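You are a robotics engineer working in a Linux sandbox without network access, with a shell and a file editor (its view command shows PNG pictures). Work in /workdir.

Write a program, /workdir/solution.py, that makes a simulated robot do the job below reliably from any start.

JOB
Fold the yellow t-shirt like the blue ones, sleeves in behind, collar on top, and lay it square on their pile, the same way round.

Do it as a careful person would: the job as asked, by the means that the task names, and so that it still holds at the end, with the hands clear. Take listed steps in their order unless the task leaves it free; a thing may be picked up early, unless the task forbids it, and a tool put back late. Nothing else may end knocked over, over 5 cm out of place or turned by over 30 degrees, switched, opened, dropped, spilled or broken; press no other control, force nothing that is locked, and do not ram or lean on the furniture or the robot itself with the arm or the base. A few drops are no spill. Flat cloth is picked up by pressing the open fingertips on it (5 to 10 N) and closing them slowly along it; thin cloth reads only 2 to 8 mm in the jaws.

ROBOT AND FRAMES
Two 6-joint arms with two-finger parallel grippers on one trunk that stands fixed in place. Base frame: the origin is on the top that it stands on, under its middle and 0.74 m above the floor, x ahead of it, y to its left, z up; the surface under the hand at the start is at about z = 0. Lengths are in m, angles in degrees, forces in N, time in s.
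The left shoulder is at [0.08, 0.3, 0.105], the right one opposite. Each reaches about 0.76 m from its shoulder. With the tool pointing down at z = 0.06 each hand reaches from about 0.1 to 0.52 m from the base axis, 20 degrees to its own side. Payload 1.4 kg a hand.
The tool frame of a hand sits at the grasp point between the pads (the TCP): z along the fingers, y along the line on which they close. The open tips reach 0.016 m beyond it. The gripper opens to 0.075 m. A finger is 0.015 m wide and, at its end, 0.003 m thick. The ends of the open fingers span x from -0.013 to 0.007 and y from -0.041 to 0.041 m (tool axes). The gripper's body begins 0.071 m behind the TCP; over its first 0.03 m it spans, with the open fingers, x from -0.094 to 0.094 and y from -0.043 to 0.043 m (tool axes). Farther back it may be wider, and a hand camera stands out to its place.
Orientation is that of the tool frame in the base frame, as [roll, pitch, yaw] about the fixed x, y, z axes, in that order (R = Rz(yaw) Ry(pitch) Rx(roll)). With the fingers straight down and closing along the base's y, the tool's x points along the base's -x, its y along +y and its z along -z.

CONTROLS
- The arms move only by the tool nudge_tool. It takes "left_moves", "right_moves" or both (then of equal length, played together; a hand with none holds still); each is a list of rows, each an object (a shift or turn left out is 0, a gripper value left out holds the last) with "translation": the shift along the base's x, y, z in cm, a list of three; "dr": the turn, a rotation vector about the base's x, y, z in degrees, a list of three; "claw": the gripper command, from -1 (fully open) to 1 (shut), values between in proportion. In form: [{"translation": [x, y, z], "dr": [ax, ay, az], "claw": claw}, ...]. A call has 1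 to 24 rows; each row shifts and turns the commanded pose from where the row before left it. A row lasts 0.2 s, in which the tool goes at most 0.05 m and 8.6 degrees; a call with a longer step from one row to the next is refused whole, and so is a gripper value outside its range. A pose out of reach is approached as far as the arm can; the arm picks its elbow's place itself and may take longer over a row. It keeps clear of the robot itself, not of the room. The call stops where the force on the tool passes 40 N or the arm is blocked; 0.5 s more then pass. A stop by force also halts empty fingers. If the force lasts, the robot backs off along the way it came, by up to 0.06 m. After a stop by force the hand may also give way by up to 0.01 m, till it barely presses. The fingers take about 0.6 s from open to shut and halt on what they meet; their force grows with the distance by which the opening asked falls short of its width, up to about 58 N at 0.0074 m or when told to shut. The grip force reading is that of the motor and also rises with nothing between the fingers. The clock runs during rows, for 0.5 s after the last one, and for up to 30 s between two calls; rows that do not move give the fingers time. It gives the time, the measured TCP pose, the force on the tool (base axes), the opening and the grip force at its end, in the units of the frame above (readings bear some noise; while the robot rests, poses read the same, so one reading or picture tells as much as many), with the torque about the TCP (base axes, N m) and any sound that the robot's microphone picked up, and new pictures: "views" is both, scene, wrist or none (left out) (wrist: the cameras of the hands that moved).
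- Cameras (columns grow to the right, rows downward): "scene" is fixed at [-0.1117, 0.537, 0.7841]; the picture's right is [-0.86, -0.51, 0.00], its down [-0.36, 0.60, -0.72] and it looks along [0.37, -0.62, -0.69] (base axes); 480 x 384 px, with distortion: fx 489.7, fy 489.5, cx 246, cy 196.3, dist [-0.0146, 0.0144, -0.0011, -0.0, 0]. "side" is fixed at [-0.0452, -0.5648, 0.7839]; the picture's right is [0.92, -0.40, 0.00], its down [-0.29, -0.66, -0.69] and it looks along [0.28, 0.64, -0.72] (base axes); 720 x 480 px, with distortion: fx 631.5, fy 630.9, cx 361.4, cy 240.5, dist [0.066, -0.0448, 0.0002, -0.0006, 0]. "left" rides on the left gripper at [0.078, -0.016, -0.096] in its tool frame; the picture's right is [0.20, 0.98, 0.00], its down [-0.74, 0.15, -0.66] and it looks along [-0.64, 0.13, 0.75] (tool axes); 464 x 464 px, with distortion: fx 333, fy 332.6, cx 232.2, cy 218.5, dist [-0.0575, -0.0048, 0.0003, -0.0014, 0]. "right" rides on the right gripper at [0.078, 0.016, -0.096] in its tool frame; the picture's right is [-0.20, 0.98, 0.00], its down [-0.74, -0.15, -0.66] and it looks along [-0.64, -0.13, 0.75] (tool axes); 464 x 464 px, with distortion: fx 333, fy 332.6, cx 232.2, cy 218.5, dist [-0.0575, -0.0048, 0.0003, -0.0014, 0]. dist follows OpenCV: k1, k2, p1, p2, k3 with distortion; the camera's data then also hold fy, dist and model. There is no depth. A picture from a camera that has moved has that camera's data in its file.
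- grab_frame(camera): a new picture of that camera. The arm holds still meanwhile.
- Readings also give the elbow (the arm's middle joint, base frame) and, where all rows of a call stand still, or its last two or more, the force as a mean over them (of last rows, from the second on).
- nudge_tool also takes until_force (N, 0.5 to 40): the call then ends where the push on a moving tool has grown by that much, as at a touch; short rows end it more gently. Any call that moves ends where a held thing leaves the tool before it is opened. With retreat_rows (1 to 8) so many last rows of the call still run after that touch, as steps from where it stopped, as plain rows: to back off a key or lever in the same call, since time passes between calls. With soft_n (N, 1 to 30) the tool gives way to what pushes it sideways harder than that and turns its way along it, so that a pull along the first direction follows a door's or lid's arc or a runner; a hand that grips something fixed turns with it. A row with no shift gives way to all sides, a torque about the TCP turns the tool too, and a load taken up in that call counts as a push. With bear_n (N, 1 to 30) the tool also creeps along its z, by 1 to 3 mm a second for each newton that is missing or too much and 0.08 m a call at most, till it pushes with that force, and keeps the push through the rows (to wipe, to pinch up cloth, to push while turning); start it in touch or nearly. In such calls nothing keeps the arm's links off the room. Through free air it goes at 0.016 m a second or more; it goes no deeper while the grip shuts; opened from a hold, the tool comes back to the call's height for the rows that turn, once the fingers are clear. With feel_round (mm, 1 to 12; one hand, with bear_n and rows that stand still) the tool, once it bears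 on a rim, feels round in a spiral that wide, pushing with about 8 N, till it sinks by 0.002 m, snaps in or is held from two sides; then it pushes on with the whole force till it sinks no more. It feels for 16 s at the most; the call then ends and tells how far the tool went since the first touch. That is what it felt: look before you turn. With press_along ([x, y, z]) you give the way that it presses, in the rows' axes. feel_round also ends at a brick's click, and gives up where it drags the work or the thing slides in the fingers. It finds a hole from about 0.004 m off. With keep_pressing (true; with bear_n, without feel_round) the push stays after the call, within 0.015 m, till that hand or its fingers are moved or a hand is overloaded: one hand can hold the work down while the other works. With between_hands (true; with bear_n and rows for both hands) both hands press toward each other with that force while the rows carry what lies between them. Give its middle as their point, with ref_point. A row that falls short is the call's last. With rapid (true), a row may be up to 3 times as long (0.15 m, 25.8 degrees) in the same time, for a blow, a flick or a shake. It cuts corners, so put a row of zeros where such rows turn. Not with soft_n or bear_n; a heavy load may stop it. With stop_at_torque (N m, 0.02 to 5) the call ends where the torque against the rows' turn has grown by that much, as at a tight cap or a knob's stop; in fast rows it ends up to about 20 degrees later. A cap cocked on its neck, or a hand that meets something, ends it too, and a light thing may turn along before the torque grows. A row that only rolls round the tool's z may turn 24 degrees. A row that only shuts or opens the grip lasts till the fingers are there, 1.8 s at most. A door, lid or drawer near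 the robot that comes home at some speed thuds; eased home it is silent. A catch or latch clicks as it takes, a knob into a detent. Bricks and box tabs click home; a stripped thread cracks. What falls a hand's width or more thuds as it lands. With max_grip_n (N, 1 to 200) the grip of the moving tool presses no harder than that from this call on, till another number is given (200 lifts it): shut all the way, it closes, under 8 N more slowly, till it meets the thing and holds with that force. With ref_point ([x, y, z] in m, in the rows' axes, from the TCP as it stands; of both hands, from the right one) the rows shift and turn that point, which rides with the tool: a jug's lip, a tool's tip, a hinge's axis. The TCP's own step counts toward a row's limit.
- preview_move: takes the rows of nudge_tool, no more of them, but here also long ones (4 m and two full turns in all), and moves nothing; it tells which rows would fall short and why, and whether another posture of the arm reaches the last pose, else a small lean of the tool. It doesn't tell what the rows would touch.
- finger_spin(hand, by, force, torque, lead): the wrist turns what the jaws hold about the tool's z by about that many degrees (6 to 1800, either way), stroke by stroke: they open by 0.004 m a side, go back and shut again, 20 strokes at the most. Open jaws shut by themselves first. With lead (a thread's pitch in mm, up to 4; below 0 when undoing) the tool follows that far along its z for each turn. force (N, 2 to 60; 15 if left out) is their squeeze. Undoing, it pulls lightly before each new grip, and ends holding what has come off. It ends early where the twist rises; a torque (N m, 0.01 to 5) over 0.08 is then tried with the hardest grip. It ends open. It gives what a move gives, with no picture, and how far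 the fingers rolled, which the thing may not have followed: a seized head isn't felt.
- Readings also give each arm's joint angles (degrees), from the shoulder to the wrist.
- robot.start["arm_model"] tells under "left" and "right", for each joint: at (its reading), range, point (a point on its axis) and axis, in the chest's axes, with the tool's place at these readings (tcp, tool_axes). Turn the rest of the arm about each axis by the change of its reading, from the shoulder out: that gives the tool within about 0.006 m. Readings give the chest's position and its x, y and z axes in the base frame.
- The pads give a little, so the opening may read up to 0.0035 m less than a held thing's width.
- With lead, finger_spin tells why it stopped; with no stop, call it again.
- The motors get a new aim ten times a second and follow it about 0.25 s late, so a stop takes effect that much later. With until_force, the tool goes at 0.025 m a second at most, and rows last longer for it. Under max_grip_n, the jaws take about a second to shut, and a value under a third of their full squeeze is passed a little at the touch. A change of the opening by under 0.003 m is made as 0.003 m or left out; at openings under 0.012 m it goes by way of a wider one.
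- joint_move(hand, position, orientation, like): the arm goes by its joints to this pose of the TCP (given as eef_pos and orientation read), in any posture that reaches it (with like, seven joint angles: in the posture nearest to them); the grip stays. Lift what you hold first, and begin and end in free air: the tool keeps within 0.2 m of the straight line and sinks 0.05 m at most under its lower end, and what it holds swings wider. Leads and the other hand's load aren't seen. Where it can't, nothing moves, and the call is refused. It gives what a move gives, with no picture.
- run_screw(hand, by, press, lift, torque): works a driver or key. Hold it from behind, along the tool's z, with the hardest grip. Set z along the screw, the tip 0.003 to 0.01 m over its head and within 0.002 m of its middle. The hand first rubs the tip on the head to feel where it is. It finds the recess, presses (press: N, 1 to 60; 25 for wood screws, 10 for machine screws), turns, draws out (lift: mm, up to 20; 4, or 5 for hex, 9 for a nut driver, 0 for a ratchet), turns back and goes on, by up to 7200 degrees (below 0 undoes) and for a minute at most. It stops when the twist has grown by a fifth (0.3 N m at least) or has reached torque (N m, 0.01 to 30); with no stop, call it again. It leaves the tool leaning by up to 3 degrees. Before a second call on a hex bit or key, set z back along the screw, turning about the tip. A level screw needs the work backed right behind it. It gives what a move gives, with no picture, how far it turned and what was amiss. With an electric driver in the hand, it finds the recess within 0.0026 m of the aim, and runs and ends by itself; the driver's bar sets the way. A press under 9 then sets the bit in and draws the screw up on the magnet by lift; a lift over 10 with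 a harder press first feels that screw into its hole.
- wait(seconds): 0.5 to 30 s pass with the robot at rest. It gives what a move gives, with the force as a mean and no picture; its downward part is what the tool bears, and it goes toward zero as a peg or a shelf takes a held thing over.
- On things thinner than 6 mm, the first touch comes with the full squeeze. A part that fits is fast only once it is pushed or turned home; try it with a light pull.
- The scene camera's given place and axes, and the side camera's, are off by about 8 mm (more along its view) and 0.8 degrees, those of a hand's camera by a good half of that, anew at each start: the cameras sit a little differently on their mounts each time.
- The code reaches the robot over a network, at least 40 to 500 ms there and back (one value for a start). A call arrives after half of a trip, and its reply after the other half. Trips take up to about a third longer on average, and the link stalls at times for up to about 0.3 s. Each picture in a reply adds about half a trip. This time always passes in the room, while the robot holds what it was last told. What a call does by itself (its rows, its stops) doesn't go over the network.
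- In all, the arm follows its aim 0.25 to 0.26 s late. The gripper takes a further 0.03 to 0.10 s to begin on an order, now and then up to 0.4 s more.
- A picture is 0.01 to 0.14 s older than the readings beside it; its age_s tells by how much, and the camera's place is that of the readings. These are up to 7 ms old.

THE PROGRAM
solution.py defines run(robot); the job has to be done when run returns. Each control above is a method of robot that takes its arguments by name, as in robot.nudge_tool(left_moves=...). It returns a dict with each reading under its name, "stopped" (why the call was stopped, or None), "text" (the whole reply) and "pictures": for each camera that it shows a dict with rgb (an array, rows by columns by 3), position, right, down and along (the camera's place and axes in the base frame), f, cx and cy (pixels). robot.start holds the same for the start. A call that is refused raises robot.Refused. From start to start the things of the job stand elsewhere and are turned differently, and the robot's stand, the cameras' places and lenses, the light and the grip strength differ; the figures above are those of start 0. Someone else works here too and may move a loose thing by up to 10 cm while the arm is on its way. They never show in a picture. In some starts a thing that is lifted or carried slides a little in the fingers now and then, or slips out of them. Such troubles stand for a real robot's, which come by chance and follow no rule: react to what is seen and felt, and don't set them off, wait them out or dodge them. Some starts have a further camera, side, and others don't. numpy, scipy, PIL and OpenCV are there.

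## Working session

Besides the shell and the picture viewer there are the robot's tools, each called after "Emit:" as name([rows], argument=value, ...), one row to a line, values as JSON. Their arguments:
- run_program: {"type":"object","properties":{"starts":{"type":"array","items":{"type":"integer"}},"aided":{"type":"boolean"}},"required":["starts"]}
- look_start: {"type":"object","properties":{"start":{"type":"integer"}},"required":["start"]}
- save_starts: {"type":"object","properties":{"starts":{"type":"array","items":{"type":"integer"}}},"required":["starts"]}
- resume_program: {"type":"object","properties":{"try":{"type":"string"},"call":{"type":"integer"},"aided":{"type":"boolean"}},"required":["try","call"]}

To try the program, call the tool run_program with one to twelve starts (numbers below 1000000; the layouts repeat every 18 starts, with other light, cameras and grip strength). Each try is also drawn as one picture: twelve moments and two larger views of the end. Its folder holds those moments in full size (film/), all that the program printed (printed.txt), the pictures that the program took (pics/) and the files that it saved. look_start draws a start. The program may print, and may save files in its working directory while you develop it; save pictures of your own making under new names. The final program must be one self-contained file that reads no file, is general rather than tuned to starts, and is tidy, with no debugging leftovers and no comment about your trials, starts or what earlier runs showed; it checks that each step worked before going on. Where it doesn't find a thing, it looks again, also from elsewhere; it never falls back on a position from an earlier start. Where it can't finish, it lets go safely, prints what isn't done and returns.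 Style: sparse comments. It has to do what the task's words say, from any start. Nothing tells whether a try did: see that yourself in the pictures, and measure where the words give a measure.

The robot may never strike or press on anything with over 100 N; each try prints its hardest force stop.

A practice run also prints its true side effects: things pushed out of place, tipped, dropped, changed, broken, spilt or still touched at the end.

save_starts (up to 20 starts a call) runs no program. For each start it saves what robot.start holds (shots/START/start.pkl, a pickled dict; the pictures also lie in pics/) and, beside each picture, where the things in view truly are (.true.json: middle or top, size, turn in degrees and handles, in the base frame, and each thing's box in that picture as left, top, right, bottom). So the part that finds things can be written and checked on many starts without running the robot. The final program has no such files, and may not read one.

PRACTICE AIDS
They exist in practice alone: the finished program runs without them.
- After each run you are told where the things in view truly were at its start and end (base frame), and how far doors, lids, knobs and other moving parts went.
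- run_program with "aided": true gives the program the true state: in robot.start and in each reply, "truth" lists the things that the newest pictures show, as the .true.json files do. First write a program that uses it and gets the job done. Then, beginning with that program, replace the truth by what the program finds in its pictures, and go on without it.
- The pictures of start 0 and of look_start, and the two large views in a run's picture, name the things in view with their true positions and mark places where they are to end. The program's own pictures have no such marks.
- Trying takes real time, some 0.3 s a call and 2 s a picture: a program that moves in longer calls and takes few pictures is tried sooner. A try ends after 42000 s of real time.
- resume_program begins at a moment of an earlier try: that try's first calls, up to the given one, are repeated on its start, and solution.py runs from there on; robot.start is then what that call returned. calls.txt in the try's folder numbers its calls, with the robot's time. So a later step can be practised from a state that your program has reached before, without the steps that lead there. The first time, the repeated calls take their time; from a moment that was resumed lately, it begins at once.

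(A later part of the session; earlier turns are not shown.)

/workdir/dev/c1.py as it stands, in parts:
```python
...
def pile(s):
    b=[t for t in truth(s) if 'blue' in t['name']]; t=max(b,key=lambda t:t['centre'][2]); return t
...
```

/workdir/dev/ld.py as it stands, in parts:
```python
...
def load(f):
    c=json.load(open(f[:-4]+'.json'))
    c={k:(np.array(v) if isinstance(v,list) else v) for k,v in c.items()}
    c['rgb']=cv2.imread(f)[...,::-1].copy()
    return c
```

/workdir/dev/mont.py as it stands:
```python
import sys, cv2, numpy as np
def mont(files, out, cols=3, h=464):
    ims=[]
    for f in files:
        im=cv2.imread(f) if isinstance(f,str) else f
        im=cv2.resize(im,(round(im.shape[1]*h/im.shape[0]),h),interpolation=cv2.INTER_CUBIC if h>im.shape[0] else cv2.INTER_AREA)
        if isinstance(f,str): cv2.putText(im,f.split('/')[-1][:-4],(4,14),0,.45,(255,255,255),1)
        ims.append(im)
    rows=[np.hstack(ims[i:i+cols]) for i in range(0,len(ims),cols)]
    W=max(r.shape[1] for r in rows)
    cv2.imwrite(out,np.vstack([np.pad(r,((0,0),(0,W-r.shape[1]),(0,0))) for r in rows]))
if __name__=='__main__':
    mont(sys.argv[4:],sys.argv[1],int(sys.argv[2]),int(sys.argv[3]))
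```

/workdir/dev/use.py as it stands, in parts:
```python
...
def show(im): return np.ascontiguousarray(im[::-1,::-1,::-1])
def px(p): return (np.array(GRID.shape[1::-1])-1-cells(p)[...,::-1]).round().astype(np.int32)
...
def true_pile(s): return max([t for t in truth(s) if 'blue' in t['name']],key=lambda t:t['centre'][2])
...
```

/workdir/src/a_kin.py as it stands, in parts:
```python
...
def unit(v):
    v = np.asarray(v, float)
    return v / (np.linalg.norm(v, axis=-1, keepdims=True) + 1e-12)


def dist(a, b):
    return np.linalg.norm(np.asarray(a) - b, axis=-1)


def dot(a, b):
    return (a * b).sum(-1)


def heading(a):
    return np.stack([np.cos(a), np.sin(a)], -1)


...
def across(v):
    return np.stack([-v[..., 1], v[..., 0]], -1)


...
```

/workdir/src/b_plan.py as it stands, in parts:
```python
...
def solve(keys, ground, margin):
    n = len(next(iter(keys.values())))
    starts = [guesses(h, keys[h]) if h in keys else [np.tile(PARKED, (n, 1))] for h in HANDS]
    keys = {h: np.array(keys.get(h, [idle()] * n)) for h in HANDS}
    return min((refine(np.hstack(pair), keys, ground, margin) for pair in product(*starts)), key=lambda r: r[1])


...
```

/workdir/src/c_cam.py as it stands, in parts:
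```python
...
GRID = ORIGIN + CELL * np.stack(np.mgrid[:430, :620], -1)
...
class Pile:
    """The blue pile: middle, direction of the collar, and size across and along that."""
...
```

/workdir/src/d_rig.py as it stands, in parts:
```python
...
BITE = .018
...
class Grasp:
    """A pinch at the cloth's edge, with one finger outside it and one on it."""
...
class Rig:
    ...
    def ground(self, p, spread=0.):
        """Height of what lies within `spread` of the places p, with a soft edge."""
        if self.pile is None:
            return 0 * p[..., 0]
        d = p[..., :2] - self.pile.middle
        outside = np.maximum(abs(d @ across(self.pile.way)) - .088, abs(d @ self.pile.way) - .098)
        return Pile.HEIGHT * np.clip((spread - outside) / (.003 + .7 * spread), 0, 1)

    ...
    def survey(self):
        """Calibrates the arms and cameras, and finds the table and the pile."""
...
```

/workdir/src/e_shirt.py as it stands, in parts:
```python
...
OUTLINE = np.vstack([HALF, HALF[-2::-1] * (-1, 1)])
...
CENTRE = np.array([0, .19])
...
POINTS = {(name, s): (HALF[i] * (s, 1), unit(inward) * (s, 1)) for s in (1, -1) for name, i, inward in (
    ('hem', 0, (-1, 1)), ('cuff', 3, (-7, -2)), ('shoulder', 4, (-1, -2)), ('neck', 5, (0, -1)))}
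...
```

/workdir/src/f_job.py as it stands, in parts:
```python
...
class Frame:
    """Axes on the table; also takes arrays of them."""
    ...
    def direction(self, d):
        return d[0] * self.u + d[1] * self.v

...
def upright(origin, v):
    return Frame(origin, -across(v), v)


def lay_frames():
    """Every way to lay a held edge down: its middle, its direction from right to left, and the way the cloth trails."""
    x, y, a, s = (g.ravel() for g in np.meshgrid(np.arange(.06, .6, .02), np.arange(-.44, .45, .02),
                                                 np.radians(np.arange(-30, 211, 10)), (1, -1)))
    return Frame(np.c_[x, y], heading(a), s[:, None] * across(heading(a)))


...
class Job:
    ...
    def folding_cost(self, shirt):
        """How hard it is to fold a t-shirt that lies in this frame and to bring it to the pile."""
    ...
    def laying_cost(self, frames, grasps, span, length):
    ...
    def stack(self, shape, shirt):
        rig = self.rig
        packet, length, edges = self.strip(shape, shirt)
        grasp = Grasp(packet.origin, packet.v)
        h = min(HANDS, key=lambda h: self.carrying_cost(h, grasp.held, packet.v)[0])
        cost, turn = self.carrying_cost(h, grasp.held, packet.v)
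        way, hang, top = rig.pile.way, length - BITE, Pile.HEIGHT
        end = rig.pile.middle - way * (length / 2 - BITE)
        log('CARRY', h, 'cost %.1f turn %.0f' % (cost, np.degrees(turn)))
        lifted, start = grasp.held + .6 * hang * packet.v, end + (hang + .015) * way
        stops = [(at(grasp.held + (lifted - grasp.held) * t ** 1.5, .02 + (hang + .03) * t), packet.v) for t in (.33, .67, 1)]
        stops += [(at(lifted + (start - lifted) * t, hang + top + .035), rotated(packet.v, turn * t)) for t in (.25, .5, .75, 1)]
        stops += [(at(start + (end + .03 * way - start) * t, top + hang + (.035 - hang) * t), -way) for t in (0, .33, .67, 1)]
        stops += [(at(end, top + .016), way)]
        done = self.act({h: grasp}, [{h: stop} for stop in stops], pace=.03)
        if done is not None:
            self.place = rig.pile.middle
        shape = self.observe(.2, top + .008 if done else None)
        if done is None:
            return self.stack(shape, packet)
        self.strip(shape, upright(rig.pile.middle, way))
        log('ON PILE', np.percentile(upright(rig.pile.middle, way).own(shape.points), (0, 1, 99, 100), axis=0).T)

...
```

```bash
cd /workdir; cat dev/fake3.py dev/devlog.py dev/use.py dev/sheet.py; cat /tmp/f_start126/log.txt | cut -c1-220 | head -60
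```

```text
"""Stand-in with an origami cloth, to catch crashes and bad plans before a slow try."""
import sys,os,pickle,json,time,glob,numpy as np
st=int(sys.argv[1]); os.makedirs(f'/tmp/f_start{st}',exist_ok=True); os.chdir(f'/tmp/f_start{st}')
for f in glob.glob('*'): os.remove(f)
exec(compile(open('/workdir/solution.py').read(),'/workdir/solution.py','exec'))
L=st%18; FAULT=float(sys.argv[2]) if len(sys.argv)>2 else 0
def truth(s):
    T={}
    for c in ('side','scene'):
        for t in json.load(open(f'/workdir/shots/{s}/pics/000_{c}.true.json'))['things']: T[(t['name'],tuple(t['centre']))]=t
    return list(T.values())
class Fake:
    class Refused(Exception): pass
    def __init__(s):
        s.start=pickle.load(open(f'/workdir/shots/{L}/start.pkl','rb')); s.st=dict(s.start); s.T=truth(L)
        s.rng=rng=np.random.default_rng(st); n=blur(rng.normal(size=GRID.shape[:2]),2.5)*.8
        table=(GRID[...,0]<.64)&(abs(GRID[...,1])<.42)
        for f in glob.glob('/workdir/runs/0*/survey.pkl'):
            if int(f.split('start')[1].split('/')[0].split('_')[0])%18==L: table=depth_in(np.unpackbits(pickle.load(open(f,'rb'))['table'])[:table.size].reshape(table.shape)>0)>-.01
        s.tex=np.clip(np.array([200,150,95.])*np.exp(n)[...,None],0,255).astype(np.uint8); s.tex[~table]=(120,115,110)
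        p=max([t for t in s.T if 'blue' in t['name']],key=lambda t:t['centre'][2]); s.w=w=heading(np.radians(p['yaw']+90)); s.pc=np.array(p['centre'][:2]); d=GRID-s.pc
        s.top=0*s.tex; s.top[(abs(d@w)<.092)&(abs(d@across(w))<.082)]=(90,115,160); s.top[(abs(dist(d,w*.09)-.05)<.004)&(d@w<.092)]=(50,65,100)
        s.y=dict(next(t for t in s.T if 'yellow' in t['name']))
        s.M=GRID[fill(OUTLINE-CENTRE+SHEET)]-SHEET+CENTRE; s.X=np.array(s.y['centre'][:2])+rotated((s.M-CENTRE)*.5,rng.uniform(0,7)); s.up=0*s.M[:,0]-1; s.z=0*s.up; s.onpile=False
        s.pose={h:forward(h,np.delete(s.start[h+'_joint angles'],2))[:2] for h in HANDS}; s.p0=dict(s.pose); s.claw={h:-1 for h in HANDS}; s.trail=[]; s.held={}
        s.start=s.reply(list(s.start['pictures']))
    def reply(s,cams):
        r=dict(s.st,stopped=None,text='',pictures={},truth=[s.y])
        for h in HANDS:
            p,R=s.pose[h]; r[h+'_joint angles']=np.insert(inverse(h,p,R),2,0).tolist(); r[h+'_eef_pos']=p.tolist(); r[h+'_opening']=max(.003*(h in s.held),(1-s.claw[h])*.0375)
        if not cams: return r
        tex=s.tex.copy(); top=s.top.copy(); o=np.argsort(s.z,kind='stable'); col=np.where(((abs(s.M-PRINT)<(.033,.01)).all(1)&(s.up>0))[:,None],(200,60,45),(190,145,42))[o]
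        for a,b in product((0,1),(0,1)):
            i=np.floor(cells(s.X[o])).astype(int)+(a,b); (top if s.onpile else tex)[i[:,0].clip(0,429),i[:,1].clip(0,619)]=col
        for c in cams:
            pic=dict(s.st['pictures'][c],dist=np.zeros(5))
            if c in HANDS:
                (p,R),(p0,R0)=s.pose[c],s.p0[c]; pic['position']=p+R@R0.T@(np.array(pic['position'])-p0)
                for k in ('right','down','along'): pic[k]=R@R0.T@pic[k]
            v,u=np.indices(pic['rgb'].shape[:2]); d=np.stack([(u-pic['cx'])/pic['f'],(v-pic['cy'])/pic['fy'],0*u+1],-1)@np.array([pic[k] for k in('right','down','along')])
            im=[]
            for t,z in ((tex,0.002),(top,.04)):
                P=cells(pic['position']-d*(pic['position'][2]-z)/np.minimum(d[...,2:],-.01)).astype(np.float32); im.append(cv2.remap(t,P[...,1],P[...,0],int(z<.01)))
            pic['rgb']=np.where(im[1].any(-1,keepdims=True),im[1],im[0]); r['pictures'][c]=pic
        return r
    def tip(s,h): return s.pose[h][0]+s.pose[h][1]@TIP
    def preview_move(s,**kw): return dict(text='every row is in reach')
    def joint_move(s,**kw): return s.reply([])
    def wait(s,**kw): return s.reply([])
    def nudge_tool(s,views='none',**kw):
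        n=len(kw.get('left_moves') or kw['right_moves']); assert n<=24; worst=1
        for i in range(n):
            for h in HANDS:
                if h+'_moves' not in kw: continue
                r=kw[h+'_moves'][i]; d=np.array(r['translation'])/100; w=np.array(r['dr']); assert dist(d,0)<=.05 and dist(w,0)<=8.6
                p,R=s.pose[h]; s.pose[h]=p+d,Rot.from_rotvec(w,degrees=True).as_matrix()@R
                if r['claw']>.97>=s.claw[h]:
                    e=dist(s.X,s.tip(h)[:2])
                    if e.min()<.015 and s.rng.random()>FAULT:
                        k=np.nonzero(e<e.min()+.003)[0]; s.held[h]=k[s.z[k].argmax()],s.tip(h)[:2],s.pose[h][1][:2,1]
                s.claw[h]=r['claw']
            q=np.concatenate([inverse(h,*s.pose[h]) for h in HANDS]); worst=min(worst,clearance(q))
            if s.held:
                s.trail.append(np.mean([s.tip(h) for h in s.held],0))
                if all(s.claw[h]<=.9 for h in s.held): s.dropped(np.array(s.trail)); s.trail=[]; s.held={}
        if worst<.003: print('FAKE tight',round(s.st['clock']),worst.round(3))
        s.st['clock']+=.2*n+.9
        return s.reply(HANDS if views!='none' else [])
    def dropped(s,T):
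        hs=list(s.held); K=[s.held[h][0] for h in hs]; P=np.array([s.tip(h)[:2] for h in hs]); P0=np.array([s.held[h][1] for h in hs])
        if dist(P,P0).max()<.02 and T[:,2].max()<.08: return
        V=unit(T[np.nonzero(T[:,2]>T[-1,2]+.06)[0][-1] if T[:,2].max()>T[-1,2]+.06 else 0,:2]-P.mean(0))
        if dist(P.mean(0),s.pc)<.14 and len(hs)==1 and T[:,2].max()<.31:
            v=unit(s.X.mean(0)-P0[0]); v=s.held[hs[0]][2]*np.sign(s.held[hs[0]][2]@v); v=unit(v); j=unit(s.pose[hs[0]][1][:2,1]); j=j*np.sign(j@V)
            turned=s.pose[hs[0]][1][:2,1]@V*(s.held[hs[0]][2]@v)<0; d=s.X-P0[0]
            s.X=P[0]+np.outer(d@v,j)+np.outer(d@across(v),across(j))*(-1 if turned else 1); s.onpile=True
            if turned: s.up*=-1; s.z*=-1
        elif T[:,2].max()<.21:
            if len(hs)==2:
                m=(P+P0)/2; n=across(unit(m[1]-m[0])) if dist(*m)>.2 else unit((P0-P).sum(0)); n=n*np.sign(n@(P0-P).sum(0))
            else: n=unit(P0[0]-P[0])
            e=(s.X-(P+P0).mean(0)/2)@n; k=e>0; s.X=s.X-2*np.outer(e*k,n); s.up[k]*=-1; s.z[k]=2*s.z.max()+1-s.z[k]
        elif len(hs)==1:
            d=s.M-s.M[K[0]]; a=wrap(angle(d)-angle(CENTRE-s.M[K[0]])); r=dist(d,0); b=np.arcsin(np.sin(a*7))*.13
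            s.X=P[0]+np.outer(r*np.cos(b),V)+np.outer(r*np.sin(b),across(V)); s.up=0*r-1; s.z=0*r; s.onpile=False
        else:
            A,B=s.M[K]; l=unit(B-A); U=unit(P[1]-P[0]); W=across(U)*np.sign(across(U)@V); d=s.M-(A+B)/2; b=d@across(l)
            s.X=P.mean(0)+np.outer(d@l,U)+np.outer(abs(b),W); s.up=np.sign(b)*np.sign(across(U)@V); s.z=np.sign(b)*s.rng.choice((1,-1))+1.; s.onpile=False
            if abs(dist(A,B)-dist(*P))>.03: print('FAKE span',dist(A,B).round(3),dist(*P).round(3))
    def grab_frame(s,camera): return s.reply([camera])
t=time.time(); f=Fake(); run(f); d=f.X-f.pc; k=dist(f.M,(0,.35)).argmin()
print('START',st,'clock %.0f cpu %.0f'%(f.st['clock'],time.time()-t),'u',np.percentile(d@across(f.w),(0,100)).round(3),'v',np.percentile(d@f.w,(0,100)).round(3),'collar',(d[k]@np.array([across(f.w),f.w]).T).round(3),'up',f.up[k],'top',f.z[k]==f.z.max())


import os, pickle, time
LOG = open('log.txt', 'w', buffering=1)
START = int(os.getcwd().split('start')[-1].split('_')[0]) if 'start' in os.getcwd() else 0
np.set_printoptions(suppress=True, linewidth=190, precision=3)
T0 = time.time()


def log(*a):
    print(*a, file=LOG)


def true_shirt(rig):
    return next((t for t in rig.reply.get('truth', []) if 'yellow' in t['name']), None)


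def dump(name, rig, views, **more):
    vs = [dict(v.__dict__, rgb=cv2.imencode('.png', v.rgb)[1], open=np.packbits(v.open)) for v in views]
    pickle.dump(dict(views=vs, truth=true_shirt(rig), errors=rig.errors, table=np.packbits(rig.table), commanded=rig.commanded,
                     pile=rig.pile and (rig.pile.middle, rig.pile.way, rig.pile.size), **more), open(name + '.pkl', 'wb'))


class Spy:
    def __init__(s, robot):
        s.robot, s.start, s.Refused = robot, robot.start, robot.Refused

    def __getattr__(s, name):
        def call(**kw):
            t = time.time()
            r = getattr(s.robot, name)(**kw)
            if name == 'preview_move' and 'every' not in r['text']:
                log('  PREVIEW', r['text'][:230])
            if name == 'joint_move':
                log('  JOINT MOVE', np.array(kw['position']), r[kw['hand'] + '_eef_pos'], r['clock'])
            if name == 'nudge_tool':
                log('  %4.0f +%3.0fs t=%.1f n=%d' % (t - T0, time.time() - t, r['clock'], len(kw.get('left_moves') or kw.get('right_moves'))),
                    *['%s %s F%s op %.4f %.0f' % (h[0], np.array(r[h + '_eef_pos']), np.round(r[h + '_wrist_force']).astype(int), r[h + '_opening'], r[h + '_grip_force']) for h in HANDS],
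                    r['stopped'] or '', *[l[:200] for l in r['text'].split('\n') if 'reach' in l or 'sound' in l])
            return r
        return call
import glob,sys,pickle,json,time,os
for f in sorted(glob.glob('/workdir/src/[a-y]*.py')): exec(compile(open(f).read(),f,'exec'))
sys.path.insert(0,'/workdir/dev')
from mont import mont
np.set_printoptions(suppress=True,linewidth=190,precision=3)
def show(im): return np.ascontiguousarray(im[::-1,::-1,::-1])
def px(p): return (np.array(GRID.shape[1::-1])-1-cells(p)[...,::-1]).round().astype(np.int32)
def edge(im,mask,col):
    cv2.drawContours(im,cv2.findContours(np.ascontiguousarray(mask[::-1,::-1]).astype(np.uint8),cv2.RETR_LIST,cv2.CHAIN_APPROX_NONE)[0],-1,col,1)
def truth(s):
    T={}
    for c in ('side','scene','left','right'):
        try:
            for t in json.load(open(f'/workdir/shots/{s}/pics/000_{c}.true.json'))['things']: T[(t['name'],tuple(t['centre']))]=t
        except Exception: pass
    return list(T.values())
def true_pile(s): return max([t for t in truth(s) if 'blue' in t['name']],key=lambda t:t['centre'][2])
def undump(f):
    d=pickle.load(open(f,'rb')); V=[]
    for x in d['views']:
        v=View.__new__(View); v.__dict__.update(x); v.rgb=cv2.imdecode(x['rgb'],1); v.open=np.unpackbits(x['open'])[:v.rgb[...,0].size].reshape(v.rgb.shape[:2]); V.append(v)
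    rig=Rig.__new__(Rig); rig.errors=d['errors']; rig.table=np.unpackbits(d['table'])[:GRID[...,0].size].reshape(GRID.shape[:2])>0
    rig.pile=Pile.__new__(Pile); rig.pile.middle,rig.pile.way,rig.pile.size=d['pile']
    return rig,V,d
def fused(V,z):
    o=[v.overhead(z) for v in V]; w=[(cv2.distanceTransform(m.astype(np.uint8),2,3).clip(0,8)*(-unit(at(GRID)-v.eye)[...,2])**12)[...,None]**2 for (a,m),v in zip(o,V)]
    g=[110/np.median(a[m][:,1]) for a,m in o]
    return np.clip(sum(a*k*x for (a,m),k,x in zip(o,w,g))/(sum(w)+1e-12),0,255).astype(np.uint8)
def crop(im,c,r=.29):
    x,y=px(np.array(c)); n=int(r/CELL); im=np.pad(im,((n,n),(n,n),(0,0))); return np.ascontiguousarray(im[y:y+2*n,x:x+2*n])
def mark(im,t):
    if t:
        for p,col in zip(t['own_corners']+[t['neck']],[(0,0,255),(0,0,255),(255,0,0),(255,0,0),(0,160,0)]): cv2.circle(im,tuple(px(np.array(p)).tolist()),3,col,-1)
exec(open('/workdir/dev/use.py').read())
run=sys.argv[1]; ims=[]; rows=[]
for s in sys.argv[3:]:
    fs=sorted(glob.glob(f'/workdir/runs/{run}_start{s}/step*.pkl'),key=os.path.getmtime); rows.append([])
    for f in fs:
        rig,V,d=undump(f); im=show(fused(V,rig.ground(GRID)+.008)); mark(im,d['truth'])
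        c=d['truth']['centre'] if d['truth'] else d.get('centre',(.3,0))
        im=crop(im,c[:2],.27); cv2.putText(im,'%s %s %s'%(s,f.split('step')[-1][:-4],'' if d.get('ok',1) else 'FAIL'),(3,14),0,.5,(255,255,255),1); rows[-1].append(im)
n=max(map(len,rows)); mont([x for r in rows for x in r+[0*r[0]]*(n-len(r))],'/workdir/v/a.png',n,int(sys.argv[2]))
     0 +  0s t=4.1 n=16 l [0.161 0.128 0.437] F[ 0  0 -1] op 0.0750 0 r [ 0.161 -0.128  0.437] F[0 0 0] op 0.0750 0 
     1 +  0s t=5.8 n=4 l [0.253 0.068 0.408] F[ 0  0 -1] op 0.0750 0 r [ 0.179 -0.018  0.391] F[0 0 0] op 0.0750 0 
     1 +  0s t=11.1 n=22 l [0.264 0.173 0.214] F[ 0  0 -1] op 0.0750 0 r [ 0.264 -0.173  0.214] F[0 0 0] op 0.0750 0 
     1 +  0s t=14.8 n=14 l [0.262 0.197 0.213] F[ 0  0 -1] op 0.0750 0 r [ 0.262 -0.197  0.213] F[0 0 0] op 0.0750 0 
     6 +  0s t=17.7 n=10 l [0.167 0.008 0.364] F[ 0  0 -1] op 0.0750 0 r [ 0.187 -0.081  0.378] F[0 0 0] op 0.0750 0 
     6 +  0s t=19.2 n=3 l [0.042 0.053 0.413] F[ 0  0 -1] op 0.0750 0 r [ 0.09  -0.1    0.404] F[0 0 0] op 0.0750 0 
NOTE 0 views 4 hidden 0 cpu 8 (0.23, 0.082)
LIE area 0.031 error 23.2 flap 0.55 size [0.72  0.952] print 0 face 0
LAY span 0.000 cost 0.2
handle {'right': (array([ 0.28, -0.12]), 148.0)} margin 0.012 cost 22 clear 0.012 miss [0. 0. 0. 0. 0. 0. 0. 0. 0. 0. 0. 0. 0. 0. 0. 0. 0. 0. 0.]
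     7 +  0s t=24.1 n=20 l [0.275 0.4   0.305] F[ 0  0 -1] op 0.0750 0 r [ 0.273 -0.119  0.046] F[0 0 0] op 0.0320 0 
     7 +  0s t=27.4 n=12 l [0.275 0.4   0.305] F[ 0  0 -1] op 0.0750 0 r [ 0.264 -0.113  0.04 ] F[0 0 0] op 0.0030 0 
     7 +  0s t=33.1 n=24 l [0.275 0.4   0.305] F[ 0  0 -1] op 0.0750 0 r [ 0.209 -0.088  0.217] F[0 0 0] op 0.0030 0 
     7 +  0s t=38.8 n=24 l [0.28 0.4  0.3 ] F[ 0  0 -1] op 0.0750 0 r [0.135 0.135 0.028] F[0 0 0] op 0.0320 0 
     8 +  0s t=40.7 n=5 l [0.278 0.397 0.303] F[ 0  0 -1] op 0.0750 0 r [0.118 0.173 0.119] F[0 0 0] op 0.0320 0 
     8 +  0s t=46.4 n=24 l [0.235 0.176 0.348] F[ 0  0 -1] op 0.0750 0 r [ 0.209 -0.006  0.246] F[0 0 0] op 0.0750 0 
     8 +  0s t=51.3 n=20 l [0.09  0.1   0.404] F[ 0  0 -1] op 0.0750 0 r [ 0.205 -0.094  0.388] F[0 0 0] op 0.0750 0 
     8 +  0s t=53.0 n=4 l [0.18  0.018 0.391] F[ 0  0 -1] op 0.0750 0 r [ 0.284 -0.087  0.376] F[0 0 0] op 0.0750 0 
NOTE 1 views 4 hidden 0 cpu 10 (0.23, 0.082)
LIE area 0.035 error 18.9 flap 0.57 size [0.96  0.993] print 0 face 0
TIPS length 0.427
LAY span 0.419 cost 5.4
handle {'left': (array([0.142, 0.118]), -68.0), 'right': (array([ 0.262, -0.292]), 109.0)} margin 0.012 cost 18 clear 0.011 miss [0. 0. 0. 0. 0. 0. 0. 0. 0. 0. 0. 0. 0. 0. 0. 0. 0. 0. 0.]
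     9 +  0s t=58.7 n=24 l [0.139 0.11  0.137] F[ 0  0 -1] op 0.0320 0 r [ 0.272 -0.243  0.141] F[0 0 0] op 0.0320 0 
     9 +  0s t=61.4 n=9 l [0.147 0.113 0.046] F[ 0  0 -1] op 0.0320 0 r [ 0.257 -0.287  0.046] F[0 0 0] op 0.0320 0 
     9 +  0s t=64.7 n=12 l [0.152 0.102 0.04 ] F[ 0  0 -1] op 0.0030 0 r [ 0.253 -0.276  0.04 ] F[0 0 0] op 0.0030 0 
    10 +  0s t=70.4 n=24 l [ 0.115 -0.069  0.08 ] F[ 0  0 -1] op 0.0030 0 r [ 0.474 -0.283  0.078] F[0 0 0] op 0.0030 0 
    10 +  0s t=73.9 n=13 l [ 0.023 -0.155  0.119] F[ 0  0 -1] op 0.0320 0 r [ 0.441 -0.404  0.119] F[0 0 0] op 0.0320 0 
    10 +  0s t=78.4 n=18 l [0.149 0.12  0.425] F[ 0  0 -1] op 0.0750 0 r [ 0.186 -0.141  0.404] F[0 0 0] op 0.0750 0 
    10 +  0s t=80.1 n=4 l [0.198 0.023 0.377] F[ 0  0 -1] op 0.0750 0 r [ 0.269 -0.155  0.371] F[0 0 0] op 0.0750 0 
NOTE 2 views 4 hidden 0 cpu 12 (0.23, 0.082)
LIE area 0.066 error 9.1 flap 0.52 size [0.98  0.997] print 291 face 1
SIDE LAY cost 40.3 span 0.279 face 1 [0.16 0.24] [0.643 0.766] [ 0.766 -0.643]
handle {'left': (array([0.296, 0.014]), -100.0), 'right': (array([ 0.068, -0.114]), -17.0)} margin 0.012 cost 31 clear 0.011 miss [0.    0.    0.    0.    0.    0.    0.    0.    0.    0.001 0.    0.    0.    0.    0.   
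    12 +  0s t=85.8 n=24 l [0.291 0.01  0.107] F[ 0  0 -1] op 0.0320 0 r [ 0.073 -0.12   0.107] F[0 0 0] op 0.0320 0 
    12 +  0s t=87.1 n=2 l [0.292 0.009 0.046] F[ 0  0 -1] op 0.0320 0 r [ 0.073 -0.118  0.046] F[0 0 0] op 0.0320 0 
    12 +  0s t=90.4 n=12 l [ 0.29  -0.004  0.04 ] F[ 0  0 -1] op 0.0030 0 r [ 0.086 -0.121  0.04 ] F[0 0 0] op 0.0030 0 
    12 +  0s t=96.1 n=24 l [0.461 0.157 0.289] F[ 0  0 -1] op 0.0030 0 r [ 0.292 -0.067  0.291] F[0 0 0] op 0.0030 0 
    12 +  0s t=101.2 n=21 l [0.231 0.403 0.12 ] F[ 0  0 -1] op 0.0320 0 r [0.011 0.132 0.118] F[0 0 0] op 0.0320 0 
    12 +  0s t=106.9 n=24 l [0.168 0.071 0.371] F[ 0  0 -1] op 0.0750 0 r [ 0.149 -0.12   0.425] F[0 0 0] op 0.0750 0 
    13 +  0s t=108.6 n=4 l [0.277 0.075 0.353] F[ 0  0 -1] op 0.0750 0 r [ 0.227 -0.043  0.391] F[0 0 0] op 0.0750 0 
NOTE 3 views 4 hidden 0 cpu 14 (0.23, 0.082)
LIE area 0.094 error 13.9 flap 0.82 size [1.013 0.993] print 331 face -1
TIPS length 0.382
LAY span 0.000 cost 0.7
handle {'left': (array([0.496, 0.06 ]), 124.0)} margin 0.012 cost 15 clear 0.040 miss [0. 0. 0. 0. 0. 0. 0. 0. 0. 0. 0. 0. 0. 0. 0. 0. 0. 0. 0.]
    14 +  0s t=113.5 n=20 l [0.488 0.062 0.045] F[ 0  0 -1] op 0.0320 0 r [ 0.275 -0.4    0.305] F[0 0 0] op 0.0750 0 
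    14 +  0s t=116.8 n=12 l [0.481 0.073 0.039] F[ 0  0 -1] op 0.0030 0 r [ 0.275 -0.4    0.305] F[0 0 0] op 0.0750 0 
    14 +  0s t=122.5 n=24 l [0.217 0.273 0.369] F[ 0  0 -1] op 0.0030 0 r [ 0.275 -0.4    0.305] F[0 0 0] op 0.0750 0 
    14 +  0s t=128.2 n=24 l [ 0.149 -0.139  0.029] F[ 0  0 -1] op 0.0320 0 r [ 0.275 -0.4    0.305] F[0 0 0] op 0.0750 0 
    14 +  0s t=129.7 n=3 l [ 0.145 -0.156  0.119] F[ 0  0 -1] op 0.0320 0 r [ 0.275 -0.4    0.305] F[0 0 0] op 0.0750 0 
    14 +  0s t=134.2 n=18 l [0.127 0.055 0.371] F[ 0  0 -1] op 0.0750 0 r [ 0.068 -0.098  0.413] F[0 0 0] op 0.0750 0 
    14 +  0s t=135.9 n=4 l [0.235 0.041 0.353] F[ 0  0 -1] op 0.0750 0 r [ 0.18  -0.018  0.391] F[0 0 0] op 0.0750 0 
NOTE 4 views 4 hidden 0 cpu 16 (0.23, 0.082)
LIE area 0.031 error 19.2 flap 0.44 size [0.963 0.993] print 0 face 0
TIPS length 0.425
LAY span 0.417 cost 5.5
handle {'left': (array([0.208, 0.322]), -99.0), 'right': (array([ 0.16, -0.1 ]), 78.0)} margin 0.012 cost 63 clear 0.011 miss [0. 0. 0. 0. 0. 0. 0. 0. 0. 0. 0. 0. 0. 0. 0. 0. 0. 0. 0.]
    16 +  0s t=139.8 n=15 l [0.208 0.314 0.046] F[ 0  0 -1] op 0.0320 0 r [ 0.158 -0.094  0.046] F[0 0 0] op 0.0320 0 
    16 +  0s t=143.1 n=12 l [0.204 0.303 0.04 ] F[ 0  0 -1] op 0.0030 0 r [ 0.161 -0.082  0.04 ] F[0 0 0] op 0.0030 0 
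```

```bash
cd /workdir; ls runs | awk -F_ '{print $1}' | sort | uniq -c | tr '\n' ' '; ls runs/*/survey.pkl | tr '\n' ' '; cat dev/mont.py; cat dev/fit.py; ls dev v
```

```text
      1 002       1 003       4 004      12 006      10 007      12 008       3 009       3 010 runs/008_start0/survey.pkl runs/008_start10/survey.pkl runs/008_start20/survey.pkl runs/008_start31/survey.pkl runs/008_start34/survey.pkl runs/008_start37/survey.pkl runs/008_start45/survey.pkl runs/008_start53/survey.pkl runs/008_start58/survey.pkl runs/008_start68/survey.pkl runs/008_start69/survey.pkl runs/008_start7/survey.pkl import sys, cv2, numpy as np
def mont(files, out, cols=3, h=464):
    ims=[]
    for f in files:
        im=cv2.imread(f) if isinstance(f,str) else f
        im=cv2.resize(im,(round(im.shape[1]*h/im.shape[0]),h),interpolation=cv2.INTER_CUBIC if h>im.shape[0] else cv2.INTER_AREA)
        if isinstance(f,str): cv2.putText(im,f.split('/')[-1][:-4],(4,14),0,.45,(255,255,255),1)
        ims.append(im)
    rows=[np.hstack(ims[i:i+cols]) for i in range(0,len(ims),cols)]
    W=max(r.shape[1] for r in rows)
    cv2.imwrite(out,np.vstack([np.pad(r,((0,0),(0,W-r.shape[1]),(0,0))) for r in rows]))
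if __name__=='__main__':
    mont(sys.argv[4:],sys.argv[1],int(sys.argv[2]),int(sys.argv[3]))
exec(open('/workdir/dev/use.py').read())
ims=[]; rng=np.random.default_rng(0)
for f in sys.argv[3:]:
    rig,V,d=undump(f); sh=Shape(rig,V); im=show(fused(V,rig.ground(GRID)+.008)); t=d['truth']; mark(im,t)
    if sh.area<.01: continue
    t0=time.time(); L=Lie(sh); dt=time.time()-t0
    edge(im,sh.mask,(0,255,0)); cv2.polylines(im,[px(L.place(along(OUTLINE,.005)))],1,(255,255,255))
    K=np.array([HEM_CORNER,HEM_CORNER*(-1,1),CUFF*(-1,1),CUFF]); P=L.place(K)
    e=0
    if t: C=np.array(t['own_corners'])[:,:2]; e=min((dist(P,C),dist(P[[1,0,3,2]],C)),key=sum)
    im=crop(im,sh.middle,.27); name=f.split('start')[1].replace('/step','-')[:-4]
    cv2.putText(im,'%s e%.1f a%.0f p%d'%(name,1000*L.error,1000*sh.area,len(sh.print)),(3,14),0,.5,(255,255,255),1); ims.append((L.error,im,name,sh.area,e,dt))
ims.sort(key=lambda r:r[0])
for r in ims: print(r[2],'%.1f %.3f'%(1000*r[0],r[3]),np.round(100*r[4]).astype(int),end=' | ')
print(dt); mont([r[1] for r in ims[:int(sys.argv[1])]],'/workdir/v/a.png',8,int(sys.argv[2]))
dev:
arms.py
c1.py
c10.py
c11.py
c12.py
c2.py
c3.py
c4.py
c5.py
c6.py
c7.py
c8.py
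c9.py
devlog.py
e1.py
e2.py
e3.py
e4.py
fake.py
fake2.py
fake3.py
fit.py
kin.py
ld.py
lib.py
mont.py
sheet.py
t.py
use.py
vs.py
x1.py
x2.py
x3.py

v:
a.png
scene_a.png
scene_b.png
side_a.png
side_b.png
```

```bash
cd /workdir; python3 dev/sheet.py 008 200 $(ls -d runs/008_* | sed 's/.*start//' | head -8 | tr '\n' ' ')
```

```text
(no output)
```

View /workdir/v/a.png

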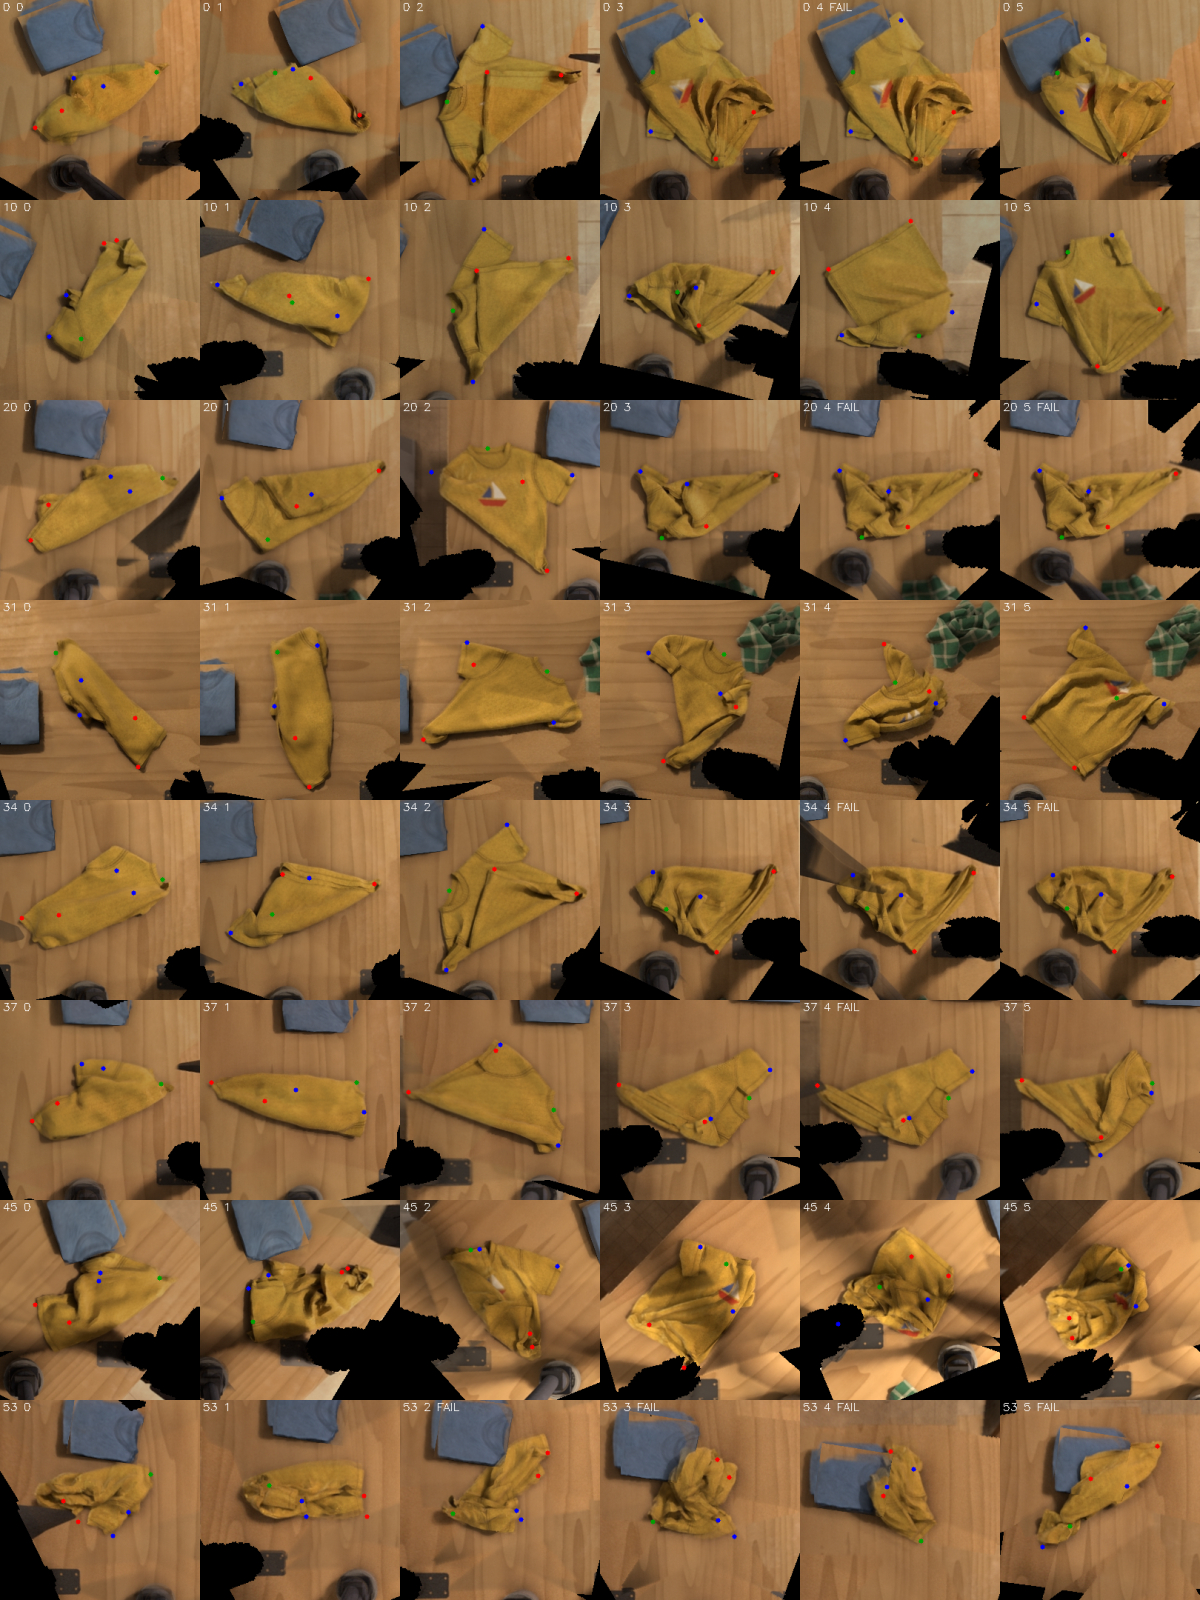

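```bash
cd /workdir; python3 - <<'E'
import re
s=open('src/b_plan.py').read()
old="""    n = len(next(iter(keys.values())))
    starts ="""
new="""    n = len(next(iter(keys.values())))
    for ks in keys.values():
        for a, b in zip(ks, ks[1:]):
            b[3:5] *= 1 if a[3:5] @ b[3:5] >= 0 else -1
    starts ="""
assert old in s
s=s.replace(old,new); open('src/b_plan.py','w').write(s)
s=open('src/f_job.py').read()
s=s.replace("for t in (.25, .5, .75, 1)]","for t in np.linspace(0, 1, 6)[1:]]")
open('src/f_job.py','w').write(s)
E
cat > dev/c13.py <<'E'
exec(open('/workdir/dev/use.py').read())
log=lambda *a:None
ims=[]
tabs={}
for f in glob.glob('/workdir/runs/0*/survey.pkl'):
    L=int(f.split('start')[1].split('/')[0].split('_')[0])%18; tabs[L]=np.unpackbits(pickle.load(open(f,'rb'))['table'])[:GRID[...,0].size].reshape(GRID.shape[:2])>0
print(sorted(tabs))
for L in range(18):
    job=Job.__new__(Job); rig=job.rig=Rig.__new__(Rig); job.folds=(.067,.097)
    rig.table=tabs.get(L,(GRID[...,0]<.62)&(abs(GRID[...,1])<.40)); rig.clutter=rig.table&False
    p=true_pile(L); rig.pile=Pile.__new__(Pile); rig.pile.middle=np.array(p['centre'][:2]); rig.pile.way=heading(np.radians(p['yaw']+90))
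    im=np.zeros(GRID.shape[:2]+(3,),np.uint8); im[rig.table]=(150,120,80); im[rig.ground(GRID)>.01]=(60,90,200); im=show(im)
    x,y,a=(g.ravel() for g in np.meshgrid(np.arange(.1,.6,.02),np.arange(-.44,.45,.02),np.radians(np.arange(0,360,10))))
    v=heading(a); F=upright(np.c_[x,y]-.19*v,v); c=job.folding_cost(F); i=c.argmin()
    cv2.polylines(im,[px(np.array([F[i](q) for q in OUTLINE]))],1,(0,255,255),2)
    for q in ((0,0),(.06,.3),(.06,-.3)): cv2.circle(im,tuple(px(np.array(q)).tolist()),25,(0,0,0),-1)
    cv2.arrowedLine(im,*(tuple(px(rig.pile.middle+k*rig.pile.way).tolist()) for k in (0,.08)),(255,255,255),2)
    cv2.putText(im,'%d c%.0f %s'%(L,c[i],'' if L in tabs else '?'),(3,30),0,1,(255,255,255),2); ims.append(im)
mont(ims,'/workdir/v/a.png',5,215)
E
python3 dev/c13.py
```

```text
[0, 1, 2, 4, 7, 9, 10, 13, 14, 15, 16, 17]
```

View /workdir/v/a.png

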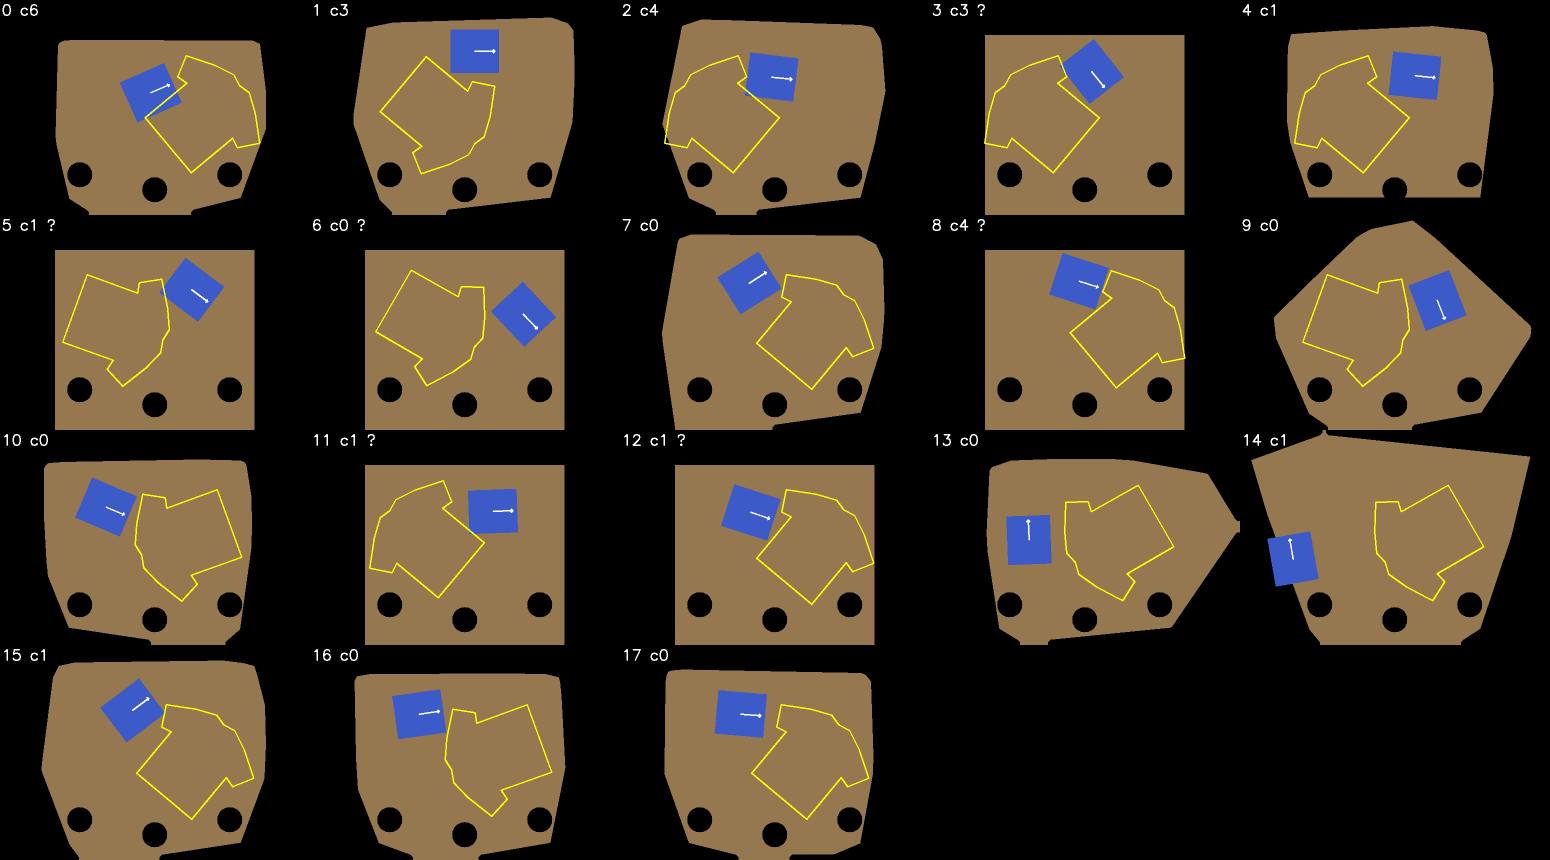

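```bash
cd /workdir; cat > dev/c13.py <<'E'
exec(open('/workdir/dev/use.py').read())
log=lambda *a:None
ims=[]
tabs={}
for f in glob.glob('/workdir/runs/0*/survey.pkl'):
    L=int(f.split('start')[1].split('/')[0].split('_')[0])%18; tabs[L]=np.unpackbits(pickle.load(open(f,'rb'))['table'])[:GRID[...,0].size].reshape(GRID.shape[:2])>0
for L in map(int,sys.argv[1:]):
  for cuff_left in (0,1):
    job=Job.__new__(Job); rig=job.rig=Rig.__new__(Rig); job.folds=(.067,.097)
    rig.table=tabs.get(L,(GRID[...,0]<.62)&(abs(GRID[...,1])<.40)); rig.clutter=rig.table&False
    p=true_pile(L); rig.pile=Pile.__new__(Pile); rig.pile.middle=np.array(p['centre'][:2]); rig.pile.way=heading(np.radians(p['yaw']+90))
    im=np.zeros(GRID.shape[:2]+(3,),np.uint8); im[rig.table]=(150,120,80); im[rig.ground(GRID)>.01]=(60,90,200); im=show(im)
    hem,cuff=[POINTS[n,1][0]+BITE*POINTS[n,1][1] for n in('hem','cuff')]
    line = unit(cuff - hem) * (1 if cuff_left else -1)
    own = Frame((hem + cuff) / 2, line, across(line) * np.sign(across(line) @ (CENTRE - hem)))
    frames, span = lay_frames(), dist(hem, cuff)
    shirts = Frame(frames(own.own(np.zeros(2))), *(frames.direction(own.own(own.origin + d)) for d in np.eye(2)))
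    grasps={'left':Grasp(np.array([.3,.15]),np.array([0,-1])),'right':Grasp(np.array([.3,-.15]),np.array([0,1]))}
    a,b=job.laying_cost(frames, grasps, span, .41),job.folding_cost(shirts)
    hand=dot(across(frames.u),frames.v)>0; txt=''
    for k,col in ((0,(0,255,255)),(1,(255,255,255))):
        c=a+b+1e3*(hand==k); i=c.argmin()
        cv2.polylines(im,[px(np.array([shirts[i](q) for q in OUTLINE]))],1,col,2); cv2.line(im,*(tuple(px(shirts[i](q)).tolist()) for q in (hem,cuff)),col,5); txt+=' %.0f+%.0f'%(a[i],b[i])
    for q in ((0,0),(.06,.3),(.06,-.3)): cv2.circle(im,tuple(px(np.array(q)).tolist()),25,(0,0,0),-1)
    cv2.arrowedLine(im,*(tuple(px(rig.pile.middle+k*rig.pile.way).tolist()) for k in (0,.08)),(255,255,255),2)
    cv2.putText(im,'%d'%L+txt,(3,30),0,1.1,(255,255,255),2); ims.append(im[:,60:-60])
mont(ims,'/workdir/v/a.png',6,215)
E
python3 dev/c13.py 0 1 2 3 4 6 8 9 10 11 12 14
```

```text
(no output)
```

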